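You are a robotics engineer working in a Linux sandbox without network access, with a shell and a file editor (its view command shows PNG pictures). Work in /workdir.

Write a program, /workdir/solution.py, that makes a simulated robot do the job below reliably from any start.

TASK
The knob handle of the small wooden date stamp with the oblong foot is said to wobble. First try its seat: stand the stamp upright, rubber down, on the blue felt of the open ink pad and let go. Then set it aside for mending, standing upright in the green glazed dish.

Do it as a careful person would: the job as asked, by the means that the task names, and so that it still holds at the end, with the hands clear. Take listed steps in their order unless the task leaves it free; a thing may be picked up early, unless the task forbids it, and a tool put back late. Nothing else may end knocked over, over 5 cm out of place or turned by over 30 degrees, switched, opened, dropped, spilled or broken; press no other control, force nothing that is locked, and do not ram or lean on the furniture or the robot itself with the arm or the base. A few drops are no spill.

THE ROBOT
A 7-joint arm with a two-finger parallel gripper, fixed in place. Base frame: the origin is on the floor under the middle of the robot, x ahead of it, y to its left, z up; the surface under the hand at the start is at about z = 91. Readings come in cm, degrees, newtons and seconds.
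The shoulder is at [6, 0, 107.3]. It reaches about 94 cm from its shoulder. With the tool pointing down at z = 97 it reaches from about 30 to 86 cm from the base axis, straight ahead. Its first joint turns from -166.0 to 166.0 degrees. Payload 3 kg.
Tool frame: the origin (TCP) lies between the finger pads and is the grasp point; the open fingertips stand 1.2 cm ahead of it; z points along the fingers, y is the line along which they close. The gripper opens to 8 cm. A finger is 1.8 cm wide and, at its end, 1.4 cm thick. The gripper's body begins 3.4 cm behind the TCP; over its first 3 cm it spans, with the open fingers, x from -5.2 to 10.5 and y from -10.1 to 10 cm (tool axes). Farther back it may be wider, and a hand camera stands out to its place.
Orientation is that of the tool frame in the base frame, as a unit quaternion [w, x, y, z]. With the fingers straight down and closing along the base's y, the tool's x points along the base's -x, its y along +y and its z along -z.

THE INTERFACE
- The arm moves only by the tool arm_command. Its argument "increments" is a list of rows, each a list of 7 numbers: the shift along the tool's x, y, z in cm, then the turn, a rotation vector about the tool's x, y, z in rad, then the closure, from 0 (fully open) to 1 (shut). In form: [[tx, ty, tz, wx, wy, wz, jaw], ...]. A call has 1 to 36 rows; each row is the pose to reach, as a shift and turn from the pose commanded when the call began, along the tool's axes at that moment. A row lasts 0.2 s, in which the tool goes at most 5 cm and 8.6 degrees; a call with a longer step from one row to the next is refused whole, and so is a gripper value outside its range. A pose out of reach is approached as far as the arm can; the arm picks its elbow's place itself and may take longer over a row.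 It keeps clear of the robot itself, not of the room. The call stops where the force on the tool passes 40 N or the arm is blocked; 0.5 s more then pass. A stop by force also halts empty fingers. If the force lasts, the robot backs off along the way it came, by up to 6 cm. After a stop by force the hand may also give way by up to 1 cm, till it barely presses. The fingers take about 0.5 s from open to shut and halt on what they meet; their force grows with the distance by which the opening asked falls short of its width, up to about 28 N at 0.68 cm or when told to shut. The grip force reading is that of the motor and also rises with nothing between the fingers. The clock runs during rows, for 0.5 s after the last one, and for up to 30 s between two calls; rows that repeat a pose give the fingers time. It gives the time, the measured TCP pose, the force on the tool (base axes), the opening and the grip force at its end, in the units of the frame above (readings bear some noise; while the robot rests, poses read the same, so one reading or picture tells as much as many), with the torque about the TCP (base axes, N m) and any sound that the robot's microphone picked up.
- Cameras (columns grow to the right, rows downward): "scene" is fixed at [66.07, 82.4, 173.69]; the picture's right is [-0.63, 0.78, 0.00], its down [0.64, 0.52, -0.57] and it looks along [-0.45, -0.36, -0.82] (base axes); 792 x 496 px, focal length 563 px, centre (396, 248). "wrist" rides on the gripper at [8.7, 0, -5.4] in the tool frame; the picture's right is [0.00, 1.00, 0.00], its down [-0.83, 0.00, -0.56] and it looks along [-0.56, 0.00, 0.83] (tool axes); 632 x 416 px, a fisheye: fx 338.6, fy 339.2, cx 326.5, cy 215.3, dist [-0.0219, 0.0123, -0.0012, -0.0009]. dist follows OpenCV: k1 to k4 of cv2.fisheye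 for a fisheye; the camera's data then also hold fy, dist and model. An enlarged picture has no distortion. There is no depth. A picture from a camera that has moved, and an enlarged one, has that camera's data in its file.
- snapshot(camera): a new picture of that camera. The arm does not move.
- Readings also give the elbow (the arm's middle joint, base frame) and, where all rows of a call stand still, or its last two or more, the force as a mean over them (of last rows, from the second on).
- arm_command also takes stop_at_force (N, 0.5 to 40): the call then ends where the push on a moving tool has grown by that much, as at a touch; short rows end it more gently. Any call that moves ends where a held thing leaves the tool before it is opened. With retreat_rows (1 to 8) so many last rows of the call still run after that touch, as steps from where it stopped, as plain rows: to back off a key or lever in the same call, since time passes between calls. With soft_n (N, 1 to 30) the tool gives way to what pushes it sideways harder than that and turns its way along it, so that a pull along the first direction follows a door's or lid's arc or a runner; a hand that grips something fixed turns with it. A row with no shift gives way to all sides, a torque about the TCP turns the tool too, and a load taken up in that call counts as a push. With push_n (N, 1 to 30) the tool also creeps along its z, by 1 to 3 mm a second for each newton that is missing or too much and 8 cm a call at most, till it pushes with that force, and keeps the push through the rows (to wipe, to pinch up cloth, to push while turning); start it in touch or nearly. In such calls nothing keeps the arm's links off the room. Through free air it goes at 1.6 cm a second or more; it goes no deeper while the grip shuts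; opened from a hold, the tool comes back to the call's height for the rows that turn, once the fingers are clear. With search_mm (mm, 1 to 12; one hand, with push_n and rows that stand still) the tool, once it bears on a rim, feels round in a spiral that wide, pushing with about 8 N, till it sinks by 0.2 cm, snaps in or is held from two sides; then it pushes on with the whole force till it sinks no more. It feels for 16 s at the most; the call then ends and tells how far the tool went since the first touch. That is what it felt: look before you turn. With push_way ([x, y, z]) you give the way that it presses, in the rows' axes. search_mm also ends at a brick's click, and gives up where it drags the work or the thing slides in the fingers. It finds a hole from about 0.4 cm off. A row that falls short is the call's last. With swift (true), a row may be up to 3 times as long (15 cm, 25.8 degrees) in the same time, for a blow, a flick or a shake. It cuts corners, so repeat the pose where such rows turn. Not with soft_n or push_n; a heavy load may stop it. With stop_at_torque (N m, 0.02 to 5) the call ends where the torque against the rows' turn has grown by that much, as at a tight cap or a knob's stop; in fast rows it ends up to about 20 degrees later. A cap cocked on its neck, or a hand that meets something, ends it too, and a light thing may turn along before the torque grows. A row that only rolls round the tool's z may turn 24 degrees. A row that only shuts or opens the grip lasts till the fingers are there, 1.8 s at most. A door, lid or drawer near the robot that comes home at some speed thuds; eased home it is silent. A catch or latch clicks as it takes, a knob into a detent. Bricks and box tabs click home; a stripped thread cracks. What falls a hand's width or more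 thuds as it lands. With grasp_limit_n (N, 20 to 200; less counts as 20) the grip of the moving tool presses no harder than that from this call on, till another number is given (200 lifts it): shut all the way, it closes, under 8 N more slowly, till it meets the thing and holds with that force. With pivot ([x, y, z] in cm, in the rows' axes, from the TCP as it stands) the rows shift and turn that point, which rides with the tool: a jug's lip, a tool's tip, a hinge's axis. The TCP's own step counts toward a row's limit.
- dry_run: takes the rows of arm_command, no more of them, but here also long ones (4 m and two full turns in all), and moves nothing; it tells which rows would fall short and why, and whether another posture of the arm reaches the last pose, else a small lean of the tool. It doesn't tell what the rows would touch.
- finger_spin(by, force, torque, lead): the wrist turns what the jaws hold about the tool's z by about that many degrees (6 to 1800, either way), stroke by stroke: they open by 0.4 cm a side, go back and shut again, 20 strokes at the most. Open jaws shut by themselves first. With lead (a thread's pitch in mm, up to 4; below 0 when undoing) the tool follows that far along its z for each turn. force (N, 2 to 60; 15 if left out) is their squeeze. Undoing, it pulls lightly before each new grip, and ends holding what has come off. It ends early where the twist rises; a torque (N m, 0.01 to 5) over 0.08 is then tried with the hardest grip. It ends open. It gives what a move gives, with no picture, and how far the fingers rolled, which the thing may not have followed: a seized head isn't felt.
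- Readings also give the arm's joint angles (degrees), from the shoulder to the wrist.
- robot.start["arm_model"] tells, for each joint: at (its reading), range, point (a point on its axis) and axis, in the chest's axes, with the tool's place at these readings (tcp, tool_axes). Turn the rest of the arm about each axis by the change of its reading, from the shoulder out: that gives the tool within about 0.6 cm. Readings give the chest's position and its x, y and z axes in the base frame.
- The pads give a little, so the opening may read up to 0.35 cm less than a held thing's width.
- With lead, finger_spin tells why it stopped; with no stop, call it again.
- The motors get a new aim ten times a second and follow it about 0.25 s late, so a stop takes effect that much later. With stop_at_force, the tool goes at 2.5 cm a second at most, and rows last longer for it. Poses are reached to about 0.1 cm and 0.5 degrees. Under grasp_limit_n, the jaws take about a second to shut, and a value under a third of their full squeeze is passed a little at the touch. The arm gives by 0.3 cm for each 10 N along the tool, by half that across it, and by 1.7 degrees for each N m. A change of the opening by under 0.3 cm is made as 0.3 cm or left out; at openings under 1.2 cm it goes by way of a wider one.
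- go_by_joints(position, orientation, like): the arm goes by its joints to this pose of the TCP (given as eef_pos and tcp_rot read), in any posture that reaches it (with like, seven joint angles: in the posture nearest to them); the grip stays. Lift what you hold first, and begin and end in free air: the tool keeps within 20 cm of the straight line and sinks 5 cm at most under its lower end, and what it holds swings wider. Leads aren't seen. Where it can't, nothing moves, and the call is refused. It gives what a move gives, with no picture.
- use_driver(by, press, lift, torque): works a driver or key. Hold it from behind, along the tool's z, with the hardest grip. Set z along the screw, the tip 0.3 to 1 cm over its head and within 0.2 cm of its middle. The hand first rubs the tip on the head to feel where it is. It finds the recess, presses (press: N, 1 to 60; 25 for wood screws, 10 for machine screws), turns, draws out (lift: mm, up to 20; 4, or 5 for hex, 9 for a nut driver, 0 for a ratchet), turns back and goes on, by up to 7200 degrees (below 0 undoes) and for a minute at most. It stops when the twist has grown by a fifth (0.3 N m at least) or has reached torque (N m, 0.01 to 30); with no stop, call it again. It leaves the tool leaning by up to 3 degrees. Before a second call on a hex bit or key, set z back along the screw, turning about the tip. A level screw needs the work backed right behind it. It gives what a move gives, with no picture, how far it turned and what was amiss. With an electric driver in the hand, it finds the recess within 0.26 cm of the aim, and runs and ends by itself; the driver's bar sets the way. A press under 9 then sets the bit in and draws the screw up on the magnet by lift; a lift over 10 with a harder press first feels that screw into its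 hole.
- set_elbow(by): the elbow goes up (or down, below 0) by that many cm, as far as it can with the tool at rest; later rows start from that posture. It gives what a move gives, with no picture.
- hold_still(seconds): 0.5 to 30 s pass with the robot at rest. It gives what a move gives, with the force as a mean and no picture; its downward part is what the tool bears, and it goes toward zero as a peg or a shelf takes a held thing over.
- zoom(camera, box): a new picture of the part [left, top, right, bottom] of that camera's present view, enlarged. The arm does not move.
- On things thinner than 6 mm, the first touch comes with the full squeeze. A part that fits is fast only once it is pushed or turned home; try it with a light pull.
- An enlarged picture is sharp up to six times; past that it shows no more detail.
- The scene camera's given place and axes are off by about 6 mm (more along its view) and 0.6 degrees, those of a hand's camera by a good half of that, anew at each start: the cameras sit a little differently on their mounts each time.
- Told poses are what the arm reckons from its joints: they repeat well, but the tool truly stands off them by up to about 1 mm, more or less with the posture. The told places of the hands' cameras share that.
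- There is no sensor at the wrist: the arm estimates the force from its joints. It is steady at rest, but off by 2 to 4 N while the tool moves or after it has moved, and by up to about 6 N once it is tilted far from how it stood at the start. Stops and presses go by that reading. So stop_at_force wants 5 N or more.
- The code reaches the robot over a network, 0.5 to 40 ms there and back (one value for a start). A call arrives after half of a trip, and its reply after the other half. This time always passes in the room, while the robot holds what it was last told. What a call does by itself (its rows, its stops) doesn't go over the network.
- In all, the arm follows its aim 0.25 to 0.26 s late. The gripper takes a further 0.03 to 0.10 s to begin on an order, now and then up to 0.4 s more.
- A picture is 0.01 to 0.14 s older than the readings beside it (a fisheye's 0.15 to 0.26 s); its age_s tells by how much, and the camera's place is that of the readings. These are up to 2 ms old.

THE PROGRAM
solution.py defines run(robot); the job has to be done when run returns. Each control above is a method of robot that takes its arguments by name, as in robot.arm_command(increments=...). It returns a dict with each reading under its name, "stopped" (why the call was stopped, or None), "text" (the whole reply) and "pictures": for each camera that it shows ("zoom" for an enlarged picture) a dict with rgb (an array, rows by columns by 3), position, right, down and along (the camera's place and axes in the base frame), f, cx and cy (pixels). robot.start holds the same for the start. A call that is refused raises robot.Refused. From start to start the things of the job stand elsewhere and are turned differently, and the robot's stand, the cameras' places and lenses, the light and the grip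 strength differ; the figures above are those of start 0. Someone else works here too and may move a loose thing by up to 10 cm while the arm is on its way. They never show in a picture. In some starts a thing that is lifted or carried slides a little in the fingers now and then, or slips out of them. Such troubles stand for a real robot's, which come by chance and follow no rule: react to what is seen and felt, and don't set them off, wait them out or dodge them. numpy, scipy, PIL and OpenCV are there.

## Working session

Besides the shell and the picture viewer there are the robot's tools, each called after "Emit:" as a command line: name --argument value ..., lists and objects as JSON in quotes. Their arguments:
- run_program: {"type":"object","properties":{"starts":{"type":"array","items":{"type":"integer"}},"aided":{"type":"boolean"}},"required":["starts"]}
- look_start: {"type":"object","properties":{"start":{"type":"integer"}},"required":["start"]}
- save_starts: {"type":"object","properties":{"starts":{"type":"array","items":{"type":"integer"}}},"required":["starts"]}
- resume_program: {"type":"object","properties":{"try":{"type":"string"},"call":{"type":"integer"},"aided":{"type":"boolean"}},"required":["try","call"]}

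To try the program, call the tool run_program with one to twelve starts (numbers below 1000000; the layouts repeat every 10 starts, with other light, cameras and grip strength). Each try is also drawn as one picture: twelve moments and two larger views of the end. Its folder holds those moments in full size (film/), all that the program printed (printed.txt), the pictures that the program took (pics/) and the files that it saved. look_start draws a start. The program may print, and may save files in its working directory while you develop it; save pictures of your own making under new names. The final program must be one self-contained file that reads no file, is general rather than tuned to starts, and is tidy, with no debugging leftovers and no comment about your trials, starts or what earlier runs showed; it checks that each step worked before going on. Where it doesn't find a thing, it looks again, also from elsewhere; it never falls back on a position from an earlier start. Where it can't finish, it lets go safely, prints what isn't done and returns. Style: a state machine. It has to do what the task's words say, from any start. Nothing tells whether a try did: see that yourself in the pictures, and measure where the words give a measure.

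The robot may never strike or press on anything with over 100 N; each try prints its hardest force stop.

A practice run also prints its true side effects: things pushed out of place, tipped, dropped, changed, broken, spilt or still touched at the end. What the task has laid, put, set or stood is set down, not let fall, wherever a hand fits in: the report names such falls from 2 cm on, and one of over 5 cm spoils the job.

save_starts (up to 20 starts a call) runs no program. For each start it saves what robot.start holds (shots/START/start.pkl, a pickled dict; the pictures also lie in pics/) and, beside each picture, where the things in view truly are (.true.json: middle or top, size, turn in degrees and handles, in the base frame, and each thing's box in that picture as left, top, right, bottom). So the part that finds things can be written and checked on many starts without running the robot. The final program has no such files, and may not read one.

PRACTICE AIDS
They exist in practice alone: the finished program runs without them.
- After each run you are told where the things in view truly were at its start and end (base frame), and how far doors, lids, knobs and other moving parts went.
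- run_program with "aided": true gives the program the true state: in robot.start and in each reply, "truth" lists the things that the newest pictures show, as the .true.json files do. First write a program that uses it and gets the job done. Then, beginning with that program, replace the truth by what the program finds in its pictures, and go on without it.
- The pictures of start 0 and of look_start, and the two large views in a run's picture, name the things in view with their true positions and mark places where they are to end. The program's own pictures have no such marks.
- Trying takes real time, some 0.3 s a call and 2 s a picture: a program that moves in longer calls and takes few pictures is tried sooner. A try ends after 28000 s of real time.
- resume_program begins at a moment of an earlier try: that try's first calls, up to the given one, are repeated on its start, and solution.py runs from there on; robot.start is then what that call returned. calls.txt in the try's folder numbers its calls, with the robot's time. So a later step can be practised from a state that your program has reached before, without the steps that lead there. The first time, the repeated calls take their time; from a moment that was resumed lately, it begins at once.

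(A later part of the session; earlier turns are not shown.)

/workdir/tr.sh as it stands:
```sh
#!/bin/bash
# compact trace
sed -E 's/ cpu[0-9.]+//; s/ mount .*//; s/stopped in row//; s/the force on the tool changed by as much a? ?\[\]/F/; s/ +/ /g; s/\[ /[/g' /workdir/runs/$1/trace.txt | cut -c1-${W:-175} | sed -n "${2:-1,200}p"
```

```bash
cd /workdir && for s in 33 39; do echo == $s; W=170 ./tr.sh 017_start$s 1,60 | sed -E 's/err\[[^]]*\] //' ; done
```

```text
== 33
survey->INSPECT c7 t8 pic3 None felt0.3 dish0.5 gap7.99 z115.0 lean-0 q[77 -2 10 109 0 73 87]
 fit [37.79 29.56 91.04] n2 tilt1 match0.87
inspect->PICK c14 t18 pic5 None dyaw-1 tilt0/0 true[37.7, 29.5, 94.5] gap7.99 z112.9 lean0 q[41 -30 0 140 0 70 -20]
pick->CARRY c23 t29 pic8 felt dyaw-1 tilt0/1 true[37.6, 29.5, 100.6] felt0.1 gap2.02 z101.0 lean0 q[41 -15 2 145 1 50 -17]
CORRUPT felt [-5.29 -5.85 0. ] late
carry->CARRY c26 t34 pic9 felt dyaw-0 tilt2/1 true[10.8, 48.3, 100.7] felt7.9 gap2.02 z101.1 lean-0 q[70 -7 14 136 2 50 -105]
carry->CARRY c28 t36 pic10 felt dyaw-1 tilt2/1 true[10.8, 48.3, 98.0] felt7.9 gap2.02 z98.4 lean-0 q[70 -4 14 137 1 47 -105]
carry->SET_DOWN c29 t36 pic11 felt dyaw-1 tilt2/1 true[10.8, 48.3, 98.0] felt7.9 gap2.02 z98.4 lean-0 q[70 -4 14 137 1 47 -105]
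 stop: 11: F [10.71, 48.23, 96.47] [-3.2, 2.0, 1.1] gap 2.02
set_down->INSPECT c35 t44 pic11 felt dyaw65 tilt2/0 true[-38.2, -45.6, 3.5] felt7.9 gap7.96 z96.9 lean0 q[70 -3 15 138 0 44 -104]
inspect->SURVEY c40 t48 pic12 felt dyaw65 tilt2/0 true[-38.2, -45.6, 3.5] felt7.9 gap7.96 z107.7 lean-0 q[68 -10 14 129 3 61 -100]
survey->INSPECT c45 t52 pic14 felt dyaw65 tilt2/0 true[-38.2, -45.6, 3.5] felt0.2 dish0.3 gap7.96 z115.1 lean-0 q[62 0 11 107 0 73 -92]
 fit [52.45 66.07 93.51] n2 tilt10 match0.61
inspect->INSPECT c54 t63 pic16 felt dyaw65 tilt2/0 true[-38.2, -45.6, 3.5] felt0.2 gap7.96 z107.7 lean60 q[75 28 -1 90 -68 64 -71]
inspect->SURVEY c58 t68 pic17 felt dyaw65 tilt2/0 true[-38.2, -45.6, 3.5] felt0.2 gap7.96 z107.7 lean0 q[35 4 -8 113 1 63 -109]
survey->SURVEY c63 t73 pic19 felt dyaw65 tilt2/0 true[-38.2, -45.6, 3.5] felt0.2 dish0.3 gap7.96 z118.9 lean-0 q[41 8 0 91 0 81 -109]
survey->INSPECT c64 t73 pic20 felt dyaw65 tilt2/0 true[-38.2, -45.6, 3.5] felt0.2 dish0.3 gap7.96 z118.9 lean-0 q[41 8 0 91 0 81 -109]
 fit [52.91 64.75 89.44] n2 tilt22 match0.60
inspect->SURVEY c73 t85 pic22 felt dyaw65 tilt2/0 true[-38.2, -45.6, 3.5] felt0.2 gap7.96 z107.7 lean60 q[74 28 1 90 -68 65 -71]
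survey->INSPECT c74 t85 pic23 felt dyaw65 tilt2/0 true[-38.2, -45.6, 3.5] felt0.2 dish0.3 gap7.96 z107.7 lean60 q[74 28 1 90 -68 65 -71]
inspect->SURVEY c78 t92 pic24 felt dyaw65 tilt2/0 true[-38.2, -45.6, 3.5] felt0.2 gap7.96 z107.7 lean0 q[30 11 -3 104 1 65 -123]
survey->INSPECT c79 t92 pic25 felt dyaw65 tilt2/0 true[-38.2, -45.6, 3.5] felt0.2 dish0.3 gap7.96 z107.7 lean0 q[30 11 -3 104 1 65 -123]
inspect->SURVEY c86 t99 pic27 felt dyaw65 tilt2/0 true[-38.2, -45.6, 3.5] felt0.2 gap7.96 z107.7 lean-0 q[82 23 3 86 -1 71 -125]
survey->SURVEY c91 t103 pic29 felt dyaw65 tilt2/0 true[-38.2, -45.6, 3.5] felt0.1 dish0.3 gap7.96 z118.9 lean0 q[76 15 2 81 -1 84 -131]
survey->INSPECT c92 t103 pic30 felt dyaw65 tilt2/0 true[-38.2, -45.6, 3.5] felt0.1 dish0.3 gap7.96 z118.9 lean0 q[76 15 2 81 -1 84 -131]
 dry: would fall short: row 2, 3, 4, 5, 6 (row 2: the arm would meet the robot's body; short by 1.1 cm and 2.0 degrees; no clear posture reaches t
 REFUSED go_by_joints it found no way there; nothing moved
 dry: would fall short: row 2, 3, 4, 5 (row 2: the arm would meet the robot's body; short by 2.8 cm and 2.0 degrees; no clear posture reaches the 
 REFUSED go_by_joints it found no way there; nothing moved
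 dry: would fall short: row 2, 3, 4, 5 (row 2: the arm would meet the robot's body; short by 1.9 cm and 0.0 degrees; no clear posture reaches the 
 REFUSED go_by_joints it found no way there; nothing moved
 REFUSED go_by_joints it found no way there; nothing moved
inspect->SURVEY c99 t109 pic31 felt dyaw65 tilt2/0 true[-38.2, -45.6, 3.5] felt0.1 gap7.96 z107.6 lean0 q[113 -25 0 144 -1 61 -126]
survey->INSPECT c100 t109 pic32 felt dyaw65 tilt2/0 true[-38.2, -45.6, 3.5] felt0.1 dish0.3 gap7.96 z107.6 lean0 q[113 -25 0 144 -1 61 -126]
inspect->SURVEY c103 t114 pic33 felt dyaw65 tilt2/0 true[-38.2, -45.6, 3.5] felt0.1 gap7.96 z107.7 lean-0 q[27 4 -1 112 0 64 -123]
survey->SURVEY c108 t118 pic35 felt dyaw65 tilt2/0 true[-38.2, -45.6, 3.5] felt0.1 dish0.3 gap7.96 z118.8 lean-0 q[15 14 -9 83 3 83 -129]
survey->SURVEY c113 t124 pic37 felt dyaw65 tilt2/0 true[-38.2, -45.6, 3.5] felt0.1 dish0.3 gap7.96 z119.0 lean-0 q[-8 16 -23 81 6 84 -136]
survey->SURVEY c117 t128 pic39 felt dyaw65 tilt2/0 true[-38.2, -45.6, 3.5] felt0.1 dish0.3 gap7.96 z118.9 lean-0 q[-4 29 0 60 0 91 -34]
survey->INSPECT c118 t128 pic40 felt dyaw65 tilt2/0 true[-38.2, -45.6, 3.5] felt0.1 dish0.3 gap7.96 z118.9 lean-0 q[-4 29 0 60 0 91 -34]
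 fit [52.61 66.21 94.09] n2 tilt10 match0.63
inspect->INSPECT c127 t141 pic42 felt dyaw65 tilt2/0 true[-38.2, -45.6, 3.5] felt0.1 gap7.96 z107.8 lean60 q[76 28 -1 90 -68 64 -71]
inspect->INSPECT c131 t147 pic43 felt dyaw65 tilt2/0 true[-38.2, -45.6, 3.5] felt0.1 gap7.96 z107.7 lean-0 q[27 12 0 102 0 66 -123]
inspect->SURVEY c134 t151 pic44 felt dyaw65 tilt2/0 true[-38.2, -45.6, 3.5] felt0.1 gap7.96 z107.7 lean0 q[70 0 12 118 0 62 -128]
survey->SURVEY c138 t155 pic46 felt dyaw65 tilt2/0 true[-38.2, -45.6, 3.5] felt0.1 dish0.1 gap7.96 z118.9 lean0 q[22 27 0 64 0 89 -23]
survey->INSPECT c139 t155 pic47 felt dyaw65 tilt2/0 true[-38.2, -45.6, 3.5] felt0.1 dish0.1 gap7.96 z118.9 lean0 q[22 27 0 64 0 89 -23]
inspect->SURVEY c142 t160 pic48 felt dyaw65 tilt2/0 true[-38.2, -45.6, 3.5] felt0.1 gap7.96 z107.7 lean0 q[81 0 6 118 0 62 -18]
survey->INSPECT c143 t160 pic49 felt dyaw65 tilt2/0 true[-38.2, -45.6, 3.5] felt0.1 dish0.1 gap7.96 z107.7 lean0 q[81 0 6 118 0 62 -18]
inspect->SURVEY c150 t168 pic51 felt dyaw65 tilt2/0 true[-38.2, -45.6, 3.5] felt0.1 gap7.96 z107.7 lean-0 q[46 15 -16 98 5 67 -18]
survey->SURVEY c155 t172 pic53 felt dyaw65 tilt2/0 true[-38.2, -45.6, 3.5] felt2.7 dish0.2 gap7.96 z118.8 lean0 q[54 25 -7 66 3 88 -13]
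survey->SURVEY c160 t177 pic55 felt dyaw65 tilt2/0 true[-38.2, -45.6, 3.5] felt0.3 dish0.2 gap7.96 z118.9 lean0 q[71 26 3 65 -1 89 -16]
survey->INSPECT c161 t177 pic56 felt dyaw65 tilt2/0 true[-38.2, -45.6, 3.5] felt0.3 dish0.2 gap7.96 z118.9 lean0 q[71 26 3 65 -1 89 -16]
inspect->SURVEY c165 t182 pic57 felt dyaw65 tilt2/0 true[-38.2, -45.6, 3.5] felt0.3 gap7.96 z107.7 lean-0 q[83 22 8 88 -3 70 -14]
survey->SURVEY c170 t185 pic59 felt dyaw65 tilt2/0 true[-38.2, -45.6, 3.5] felt0.3 dish0.2 gap7.96 z118.8 lean-0 q[88 27 13 65 -6 89 -20]
survey->INSPECT c171 t185 pic60 felt dyaw65 tilt2/0 true[-38.2, -45.6, 3.5] felt0.3 dish0.2 gap7.96 z118.8 lean-0 q[88 27 13 65 -6 89 -20]
inspect->INSPECT c175 t189 pic61 felt dyaw65 tilt2/0 true[-38.2, -45.6, 3.5] felt0.3 gap7.96 z107.7 lean0 q[80 16 10 96 -3 68 -15]
inspect->SURVEY c179 t192 pic62 felt dyaw65 tilt2/0 true[-38.2, -45.6, 3.5] felt0.3 gap7.96 z107.7 lean0 q[87 36 12 66 -7 78 -7]
survey->INSPECT c180 t192 pic63 felt dyaw65 tilt2/0 true[-38.2, -45.6, 3.5] felt0.3 dish0.2 gap7.96 z107.7 lean0 q[87 36 12 66 -7 78 -7]
 fit [52.43 65.48 93.67] n2 tilt16 match0.61
inspect->INSPECT c190 t206 pic65 felt dyaw65 tilt2/0 true[-38.2, -45.6, 3.5] felt0.3 gap7.96 z107.7 lean60 q[75 28 0 90 -68 64 -71]
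inspect->SURVEY c194 t212 pic66 felt dyaw65 tilt2/0 true[-38.2, -45.6, 3.5] felt0.3 gap7.96 z107.7 lean0 q[26 11 1 104 0 66 -123]
== 39
survey->INSPECT c9 t12 pic3 None felt0.4 dish0.5 gap7.99 z115.5 lean30 q[84 33 6 68 -21 53 -143]
 fit [31.03 61.18 91.86] n2 tilt24 match0.61
inspect->INSPECT c16 t20 pic5 None gap7.99 z112.9 lean-0 q[61 16 1 89 0 75 -87]
 fit [18.79 38.96 91.03] n2 tilt1 match0.87
inspect->PICK c23 t29 pic7 None dyaw-1 tilt0/0 true[18.7, 39.1, 94.5] gap7.99 z113.0 lean0 q[74 -36 -2 144 -1 72 -2]
pick->CARRY c32 t44 pic10 felt dyaw-1 tilt0/1 true[18.7, 39.1, 100.6] felt0.1 gap2.07 z101.1 lean20 q[75 -22 2 154 -26 43 -95]
CORRUPT felt [-5.29 -5.85 0. ] late
carry->CARRY c35 t48 pic11 felt dyaw0 tilt1/1 true[10.6, 76.9, 100.4] felt7.8 gap2.07 z100.8 lean20 q[79 35 11 84 -21 46 -143]
carry->CARRY c37 t50 pic12 felt dyaw-1 tilt3/1 true[10.8, 77.3, 97.9] felt7.8 gap2.07 z98.3 lean19 q[79 38 11 83 -21 44 -143]
carry->SET_DOWN c38 t50 pic13 felt dyaw-1 tilt3/1 true[10.8, 77.3, 97.9] felt7.8 gap2.07 z98.3 lean19 q[79 38 11 83 -21 44 -143]
 stop: 17: F [10.92, 77.33, 95.78] [0.6, 0.9, 2.0] gap 1.78
set_down->INSPECT c44 t59 pic13 felt dyaw-4 tilt3/17 true[10.8, 76.3, 95.2] felt7.9 gap7.99 z96.2 lean20 q[79 39 11 84 -22 41 -142]
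 fit [10.84 77.16 91.93] n2 tilt17 match0.88
 fit [10.84 77.16 91.85] n3 tilt18 match0.88
inspect->PICK c57 t75 pic16 felt dyaw1 tilt18/17 true[10.8, 76.3, 95.2] felt0.3 gap7.99 z109.4 lean-0 q[88 40 2 56 -1 83 59]
pick->INSPECT c65 t86 pic19 counter dyaw2 tilt18/15 true[10.8, 76.4, 95.2] gap5.48 z95.6 lean-24 q[95 39 -7 82 -22 48 74]
 fit [10.85 77.13 91.82] n2 tilt17 match0.90
 fit [10.86 77.12 91.82] n3 tilt17 match0.89
inspect->PICK c82 t108 pic22 counter dyaw0 tilt17/17 true[10.8, 76.3, 95.2] gap7.99 z109.6 lean15 q[84 30 4 76 -6 59 -165]
pick->CARRY c93 t123 pic25 counter dyaw2 tilt17/8 true[10.9, 76.0, 104.8] gap1.89 z104.9 lean15 q[90 37 -1 71 -14 65 -116]
carry->CARRY c96 t126 pic26 counter dyaw0 tilt7/15 true[17.5, 57.2, 104.8] gap1.89 z105.0 lean6 q[86 11 -3 106 -14 71 -124]
carry->CARRY c98 t129 pic27 counter dyaw-1 tilt0/11 true[17.3, 56.8, 96.8] gap1.89 z96.9 lean12 q[84 12 -2 119 -19 50 -117]
carry->SET_DOWN c99 t129 pic28 counter dyaw-1 tilt4/11 true[17.3, 56.8, 96.8] gap1.89 z96.9 lean12 q[84 12 -2 119 -19 50 -117]
 stop: 11: F [17.32, 56.9, 94.99] [-0.3, -0.7, 2.2] gap 1.89
set_down->INSPECT c105 t137 pic28 counter dyaw-1 tilt4/0 true[17.9, 56.6, 94.5] gap5.48 z95.4 lean12 q[84 14 -2 120 -19 48 -116]
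 fit [17.96 56.45 91.03] n2 tilt0 match0.88
inspect->PICK c114 t146 pic30 counter dyaw-1 tilt0/0 true[17.9, 56.6, 94.5] gap7.99 z112.9 lean-0 q[75 -4 0 114 0 69 -45]
pick->CARRY c123 t161 pic33 felt dyaw0 tilt0/1 true[17.9, 56.4, 101.1] felt0.4 gap1.78 z101.0 lean20 q[74 2 5 132 -14 28 -150]
carry->CARRY c127 t164 pic35 felt dyaw-0 tilt1/2 true[16.1, 82.7, 101.0] felt0.4 gap1.78 z101.0 lean20 q[79 49 8 60 -12 52 -165]
carry->CARRY c129 t166 pic36 felt dyaw-1 tilt7/2 true[16.3, 83.8, 98.2] felt0.4 gap1.78 z98.1 lean20 q[79 54 8 56 -13 52 -164]
carry->SET_DOWN c130 t166 pic37 felt dyaw-2 tilt8/2 true[16.3, 83.8, 98.2] felt0.4 gap1.78 z98.1 lean20 q[79 54 8 56 -13 52 -164]
 stop: 12: F [16.21, 83.26, 96.32] [1.1, 1.9, 3.8] gap 1.78
set_down->INSPECT c136 t175 pic37 felt dyaw-2 tilt1/0 true[16.3, 83.9, 95.9] felt0.4 gap7.99 z96.7 lean27 q[78 48 7 70 -12 35 -166]
 fit [16.23 83.88 92.44] n2 tilt2 match0.84
inspect->PICK c146 t186 pic39 felt dyaw0 tilt0/0 true[16.3, 83.9, 95.9] felt0.4 gap7.99 z110.1 lean-20 q[72 40 1 59 18 72 -67]
pick->CARRY c156 t201 pic42 dish dyaw4 tilt0/1 true[16.5, 83.8, 104.9] dish0.1 gap1.85 z104.9 lean26 q[81 46 5 61 -13 49 -160]
CORRUPT dish [-4.56 3.27 0. ] late
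carry->CARRY c159 t206 pic43 dish dyaw4 tilt3/1 true[51.4, 44.5, 104.8] dish5.7 gap1.85 z104.8 lean25 q[55 7 -10 122 -12 27 -156]
carry->CARRY c162 t208 pic44 dish dyaw1 tilt1/2 true[55.7, 41.1, 105.0] dish0.2 gap1.85 z105.0 lean26 q[56 8 -17 121 -6 26 -165]
carry->CARRY c164 t210 pic45 dish dyaw0 tilt1/1 true[55.7, 41.1, 97.5] dish0.2 gap1.85 z97.5 lean26 q[54 15 -15 124 -4 16 -166]
carry->SET_DOWN c165 t210 pic46 dish dyaw-0 tilt0/1 true[55.7, 41.1, 97.5] dish0.2 gap1.85 z97.5 lean26 q[54 15 -15 124 -4 16 -166]
 stop: 16: F [55.62, 41.04, 95.26] [2.5, 0.8, 2.0] gap 1.85
set_down->INSPECT c171 t219 pic46 dish dyaw-0 tilt0/0 true[55.9, 41.2, 95.2] dish0.2 gap7.96 z95.7 lean25 q[53 17 -14 124 -4 15 -166]
 fit [55.92 41.04 91.57] n2 tilt0 match0.90
inspect->DONE c179 t228 pic48 dish dyaw-1 tilt0/0 true[55.9, 41.2, 95.2] dish0.2 gap7.96 z112.9 lean-0 q[36 13 -2 93 0 74 -85]
```

View /workdir/runs/017_start33/film.png

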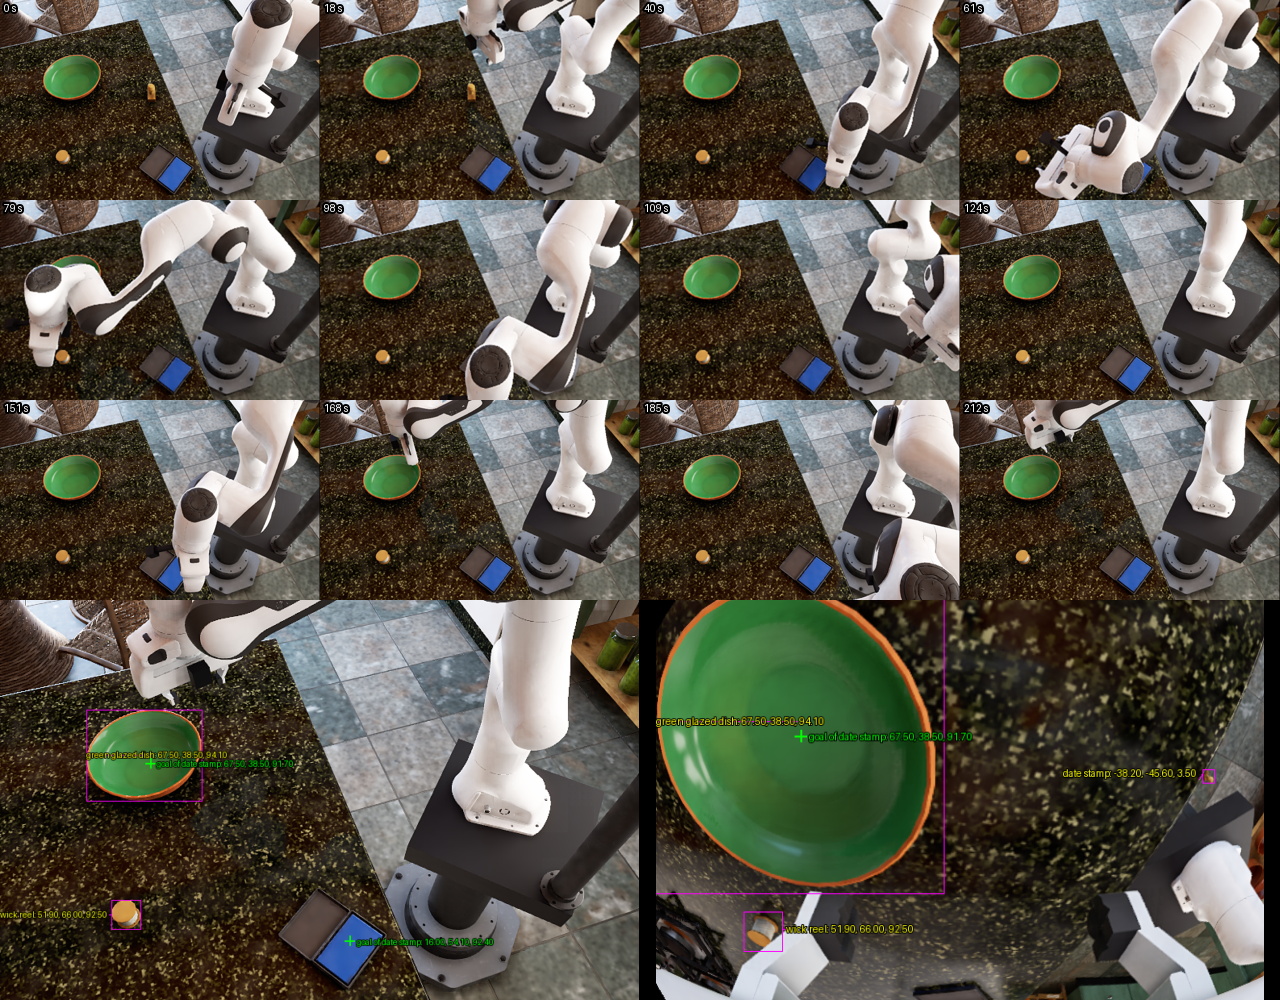

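```bash
cd /workdir && for s in 32 34 37; do echo == $s; W=170 ./tr.sh 017_start$s 1,70 | grep -v "^ fit"| sed -E 's/err\[[^]]*\] //; s/ q\[.*//; s/ pic[0-9]+//' ; done
```

```text
== 32
survey->INSPECT c9 t13 None felt0.5 dish0.5 gap8.0 z115.4 lean30
inspect->PICK c16 t21 None dyaw0 tilt0/0 true[34.6, 40.9, 94.5] gap8.0 z113.0 lean-0
pick->CARRY c25 t35 felt dyaw3 tilt0/4 true[34.6, 41.1, 101.0] felt0.1 gap1.76 z101.1 lean35
CORRUPT felt [-5.29 -5.85 0. ] late
carry->CARRY c29 t42 felt dyaw1 tilt1/4 true[44.2, 69.9, 100.8] felt8.0 gap1.76 z100.9 lean35
carry->CARRY c31 t43 felt dyaw-3 tilt2/4 true[44.2, 70.0, 97.9] felt8.0 gap1.76 z97.9 lean34
carry->SET_DOWN c32 t43 felt dyaw-2 tilt1/4 true[44.2, 70.0, 97.9] felt8.0 gap1.76 z97.9 lean34
 stop: 12: F [44.55, 70.33, 96.12] [3.1, -0.1, 2.0] gap 1.78
set_down->INSPECT c38 t53 felt dyaw-8 tilt1/21 true[44.4, 69.1, 95.3] felt8.1 gap8.0 z96.5 lean35
inspect->PICK c54 t74 felt dyaw-0 tilt20/21 true[44.4, 69.1, 95.3] felt0.1 gap8.0 z107.4 lean-20
pick->CARRY c64 t88 counter dyaw-0 tilt20/2 true[44.0, 68.7, 104.7] gap1.94 z105.0 lean-24
carry->CARRY c67 t90 counter dyaw2 tilt0/4 true[37.8, 49.5, 104.8] gap1.93 z105.0 lean-25
carry->CARRY c69 t92 counter dyaw1 tilt2/4 true[38.0, 49.5, 96.5] gap1.93 z96.7 lean-25
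carry->SET_DOWN c70 t92 counter dyaw2 tilt3/4 true[38.0, 49.5, 96.5] gap1.93 z96.7 lean-25
 stop: 12: F [38.02, 49.36, 94.88] [1.5, -2.7, 1.9] gap 1.92
set_down->INSPECT c76 t101 counter dyaw2 tilt3/0 true[37.9, 49.2, 94.5] gap5.52 z95.2 lean-25
inspect->PICK c85 t111 counter dyaw1 tilt0/0 true[37.9, 49.2, 94.5] gap8.0 z112.9 lean-0
pick->CARRY c94 t127 felt dyaw3 tilt0/2 true[38.2, 49.1, 100.7] felt0.1 gap2.15 z101.0 lean31
carry->CARRY c98 t131 felt dyaw-0 tilt3/3 true[49.7, 76.1, 100.5] felt0.1 gap2.14 z100.8 lean31
carry->CARRY c100 t132 felt dyaw-0 tilt6/3 true[49.7, 76.4, 97.9] felt0.1 gap2.14 z98.2 lean31
carry->SET_DOWN c101 t132 felt dyaw0 tilt7/3 true[49.7, 76.4, 97.9] felt0.1 gap2.14 z98.2 lean31
 stop: 14: F [49.63, 76.28, 96.3] [1.8, -1.4, 0.7] gap 2.12
set_down->INSPECT c107 t141 felt dyaw0 tilt7/0 true[50.0, 76.3, 95.9] felt0.1 gap7.97 z96.7 lean31
inspect->PICK c117 t153 felt dyaw2 tilt0/0 true[50.0, 76.3, 95.9] felt0.1 gap7.97 z110.1 lean-20
pick->CARRY c127 t169 dish dyaw10 tilt0/6 true[49.9, 76.0, 104.9] dish0.1 gap1.81 z105.0 lean35
CORRUPT dish [-4.56 3.27 0. ] late
carry->CARRY c130 t173 dish dyaw1 tilt0/4 true[69.3, 56.6, 105.1] dish5.7 gap1.82 z105.1 lean32
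carry->CARRY c133 t175 dish dyaw-0 tilt1/4 true[74.0, 53.2, 104.9] dish0.1 gap1.82 z105.0 lean31
carry->CARRY c135 t176 dish dyaw-1 tilt1/4 true[73.9, 53.3, 97.6] dish0.1 gap1.82 z97.6 lean31
carry->SET_DOWN c136 t176 dish dyaw-1 tilt1/4 true[73.9, 53.3, 97.6] dish0.1 gap1.82 z97.6 lean31
 stop: 15: F [74.06, 53.49, 95.43] [3.5, -2.7, 2.9] gap 1.82
set_down->INSPECT c142 t186 dish dyaw0 tilt1/0 true[74.2, 53.0, 95.2] dish0.1 gap7.96 z95.8 lean31
inspect->DONE c152 t197 dish dyaw1 tilt0/0 true[74.2, 53.0, 95.2] dish0.1 gap7.96 z110.1 lean-20
== 34
survey->INSPECT c8 t8 None felt0.5 dish0.7 gap8.0 z115.0 lean-0
inspect->PICK c15 t16 None dyaw1 tilt0/0 true[45.8, 42.0, 94.5] gap8.0 z112.9 lean-0
pick->CARRY c24 t28 felt dyaw1 tilt0/1 true[45.7, 42.0, 100.8] felt0.1 gap1.96 z101.0 lean0
CORRUPT felt [-5.29 -5.85 0. ] late
carry->CARRY c27 t31 felt dyaw1 tilt3/1 true[28.6, 63.9, 100.8] felt8.0 gap1.96 z101.0 lean0
carry->CARRY c29 t32 felt dyaw1 tilt3/1 true[28.4, 63.6, 98.0] felt8.0 gap1.96 z98.3 lean0
carry->SET_DOWN c30 t32 felt dyaw1 tilt5/1 true[28.4, 63.6, 98.0] felt8.0 gap1.96 z98.3 lean0
 stop: 13: F [28.48, 63.6, 96.32] [2.7, -0.2, -0.1] gap 1.95
set_down->INSPECT c36 t42 felt dyaw0 tilt4/17 true[27.9, 62.9, 95.2] felt8.0 gap8.0 z96.7 lean-0
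inspect->PICK c47 t55 felt dyaw0 tilt16/17 true[27.9, 62.9, 95.2] felt0.3 gap8.0 z109.4 lean-0
pick->CARRY c57 t68 counter dyaw0 tilt16/17 true[27.8, 63.0, 104.8] gap2.02 z105.0 lean-15
 stop: 11: the held thing left the tool; the command [] [43.96, 46.37, 104.97] [1.4, 0.5, -1.6] gap 0.0
carry->CARRY c60 t72 counter dyaw-89 tilt16/127 true[52.5, 45.2, 94.2] gap0.0 z105.0 lean-30
carry->SLIPPED c60 t72 counter dyaw-89 tilt16/127 true[52.5, 45.2, 94.2] gap0.0 z105.0 lean-30
slipped->INSPECT c61 t74 counter dyaw-80 tilt1/91 true[52.0, 43.8, 92.5] gap0.0 z105.0 lean-30
inspect->PICK c76 t91 counter dyaw0 tilt89/91 true[52.0, 43.8, 92.5] gap7.98 z109.4 lean-0
 stop: 7: the held thing left the tool; the commande [] [52.17, 43.91, 104.27] [2.0, 0.3, 0.6] gap 0.0
pick->CARRY c86 t113 counter dyaw6 tilt89/0 true[51.0, 43.9, 94.5] gap0.0 z104.3 lean-24
carry->SLIPPED c86 t113 counter dyaw6 tilt89/0 true[51.0, 43.9, 94.5] gap0.0 z104.3 lean-24
slipped->INSPECT c87 t116 counter dyaw7 tilt89/0 true[51.0, 43.9, 94.5] gap0.0 z104.3 lean-24
inspect->PICK c96 t125 counter dyaw-0 tilt0/0 true[51.0, 43.9, 94.5] gap7.98 z113.0 lean0
pick->CARRY c105 t137 felt dyaw-1 tilt0/1 true[51.0, 43.9, 100.7] felt0.4 gap2.08 z101.1 lean0
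carry->CARRY c109 t140 felt dyaw1 tilt2/0 true[33.7, 69.6, 100.5] felt0.4 gap2.08 z100.9 lean0
carry->CARRY c111 t142 felt dyaw-0 tilt3/0 true[33.7, 69.4, 98.0] felt0.4 gap2.08 z98.3 lean0
carry->SET_DOWN c112 t142 felt dyaw0 tilt4/0 true[33.7, 69.4, 98.0] felt0.4 gap2.08 z98.3 lean0
 stop: 15: F [33.74, 69.3, 96.28] [2.9, 1.4, -0.9] gap 2.07
set_down->INSPECT c118 t151 felt dyaw0 tilt4/0 true[33.7, 69.3, 95.9] felt0.4 gap8.0 z96.7 lean0
inspect->PICK c128 t162 felt dyaw2 tilt0/0 true[33.7, 69.3, 95.9] felt0.4 gap8.0 z113.6 lean15
pick->CARRY c137 t173 dish dyaw2 tilt0/0 true[33.8, 69.4, 104.9] dish0.9 gap1.81 z104.9 lean-0
CORRUPT dish [-4.56 3.27 0. ] late
carry->CARRY c140 t178 dish dyaw-1 tilt2/0 true[53.4, 23.8, 105.3] dish6.4 gap1.81 z105.3 lean-0
carry->CARRY c143 t180 dish dyaw-0 tilt2/0 true[58.2, 19.6, 104.9] dish0.2 gap1.81 z105.0 lean-0
carry->CARRY c145 t182 dish dyaw1 tilt1/0 true[58.5, 19.4, 97.7] dish0.1 gap1.81 z97.7 lean-0
carry->SET_DOWN c146 t182 dish dyaw1 tilt2/0 true[58.5, 19.4, 97.7] dish0.1 gap1.81 z97.7 lean-0
 stop: 16: F [58.53, 19.36, 95.23] [1.6, 1.1, 1.6] gap 1.81
set_down->INSPECT c152 t192 dish dyaw1 tilt2/0 true[58.6, 19.5, 95.2] dish0.1 gap8.0 z95.6 lean-0
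inspect->DONE c160 t200 dish dyaw2 tilt0/0 true[58.6, 19.5, 95.2] dish0.1 gap8.0 z112.9 lean-0
== 37
survey->INSPECT c9 t13 None felt0.3 dish0.3 gap8.01 z113.2 lean45
inspect->PICK c16 t21 None dyaw1 tilt0/0 true[47.9, 40.1, 94.5] gap8.01 z112.9 lean0
pick->CARRY c25 t37 felt dyaw-1 tilt0/3 true[47.7, 40.1, 101.0] felt0.1 gap1.87 z101.0 lean39
CORRUPT felt [-5.29 -5.85 0. ] late
carry->CARRY c28 t41 felt dyaw-1 tilt5/3 true[43.6, 71.1, 101.0] felt8.0 gap1.87 z100.9 lean39
carry->CARRY c30 t42 felt dyaw0 tilt2/3 true[43.9, 71.3, 98.2] felt8.0 gap1.87 z98.1 lean39
carry->SET_DOWN c31 t42 felt dyaw-0 tilt2/3 true[43.9, 71.3, 98.2] felt8.0 gap1.87 z98.1 lean39
 stop: 16: F [43.99, 71.29, 95.93] [-1.1, -2.6, 0.4] gap 1.87
set_down->INSPECT c37 t52 felt dyaw-2 tilt2/20 true[43.3, 71.1, 95.2] felt8.1 gap8.01 z96.3 lean39
inspect->PICK c52 t72 felt dyaw-1 tilt18/20 true[43.3, 71.1, 95.2] felt0.3 gap8.01 z107.5 lean-20
pick->CARRY c62 t86 counter dyaw-1 tilt18/20 true[43.2, 71.0, 104.9] gap1.94 z105.0 lean-30
carry->CARRY c65 t90 counter dyaw0 tilt4/10 true[47.6, 40.3, 104.9] gap1.94 z105.1 lean-15
carry->CARRY c67 t92 counter dyaw0 tilt5/10 true[47.7, 40.3, 96.4] gap1.94 z96.6 lean-15
carry->SET_DOWN c68 t92 counter dyaw-0 tilt5/10 true[47.7, 40.3, 96.4] gap1.94 z96.6 lean-15
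 stop: 11: F [47.51, 40.38, 94.83] [0.2, 0.0, 0.4] gap 1.94
set_down->INSPECT c74 t101 counter dyaw-0 tilt5/0 true[47.9, 39.7, 94.5] gap5.52 z95.3 lean-15
inspect->PICK c83 t110 counter dyaw-2 tilt0/0 true[47.9, 39.7, 94.5] gap8.01 z112.9 lean0
pick->CARRY c92 t124 felt dyaw0 tilt0/2 true[47.8, 39.9, 101.0] felt0.4 gap1.8 z101.0 lean35
carry->CARRY c97 t134 felt dyaw-2 tilt1/2 true[48.9, 77.0, 101.0] felt0.4 gap1.8 z101.0 lean35
carry->CARRY c99 t135 felt dyaw-1 tilt2/1 true[49.1, 77.2, 98.1] felt0.4 gap1.8 z98.1 lean35
carry->SET_DOWN c100 t135 felt dyaw-1 tilt1/1 true[49.1, 77.2, 98.1] felt0.4 gap1.8 z98.1 lean35
 stop: 16: F [49.26, 77.31, 95.98] [-0.8, -1.3, 0.0] gap 1.78
set_down->INSPECT c106 t145 felt dyaw1 tilt1/0 true[49.5, 76.8, 95.9] felt0.4 gap7.96 z96.4 lean35
inspect->PICK c117 t161 felt dyaw-1 tilt0/0 true[49.5, 76.8, 95.9] felt0.4 gap7.96 z110.2 lean-20
pick->CARRY c127 t178 dish dyaw-3 tilt0/1 true[49.3, 76.9, 105.0] dish0.8 gap1.89 z105.1 lean35
CORRUPT dish [-4.56 3.27 0. ] late
carry->CARRY c130 t181 dish dyaw-2 tilt2/1 true[65.1, 56.1, 105.0] dish5.7 gap1.89 z105.0 lean35
carry->CARRY c133 t183 dish dyaw-2 tilt2/1 true[69.9, 53.5, 105.0] dish0.2 gap1.89 z105.0 lean35
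carry->CARRY c135 t185 dish dyaw-1 tilt2/1 true[70.1, 53.4, 97.4] dish0.2 gap1.89 z97.4 lean35
carry->SET_DOWN c136 t185 dish dyaw-1 tilt2/1 true[70.1, 53.4, 97.4] dish0.2 gap1.89 z97.4 lean35
 stop: 16: F [69.9, 53.39, 95.22] [-1.7, -0.7, 0.3] gap 1.89
set_down->INSPECT c142 t194 dish dyaw-1 tilt2/0 true[69.9, 53.5, 95.2] dish0.2 gap8.01 z95.6 lean35
inspect->DONE c152 t206 dish dyaw-1 tilt0/0 true[69.9, 53.5, 95.2] dish0.2 gap8.01 z107.5 lean60
```

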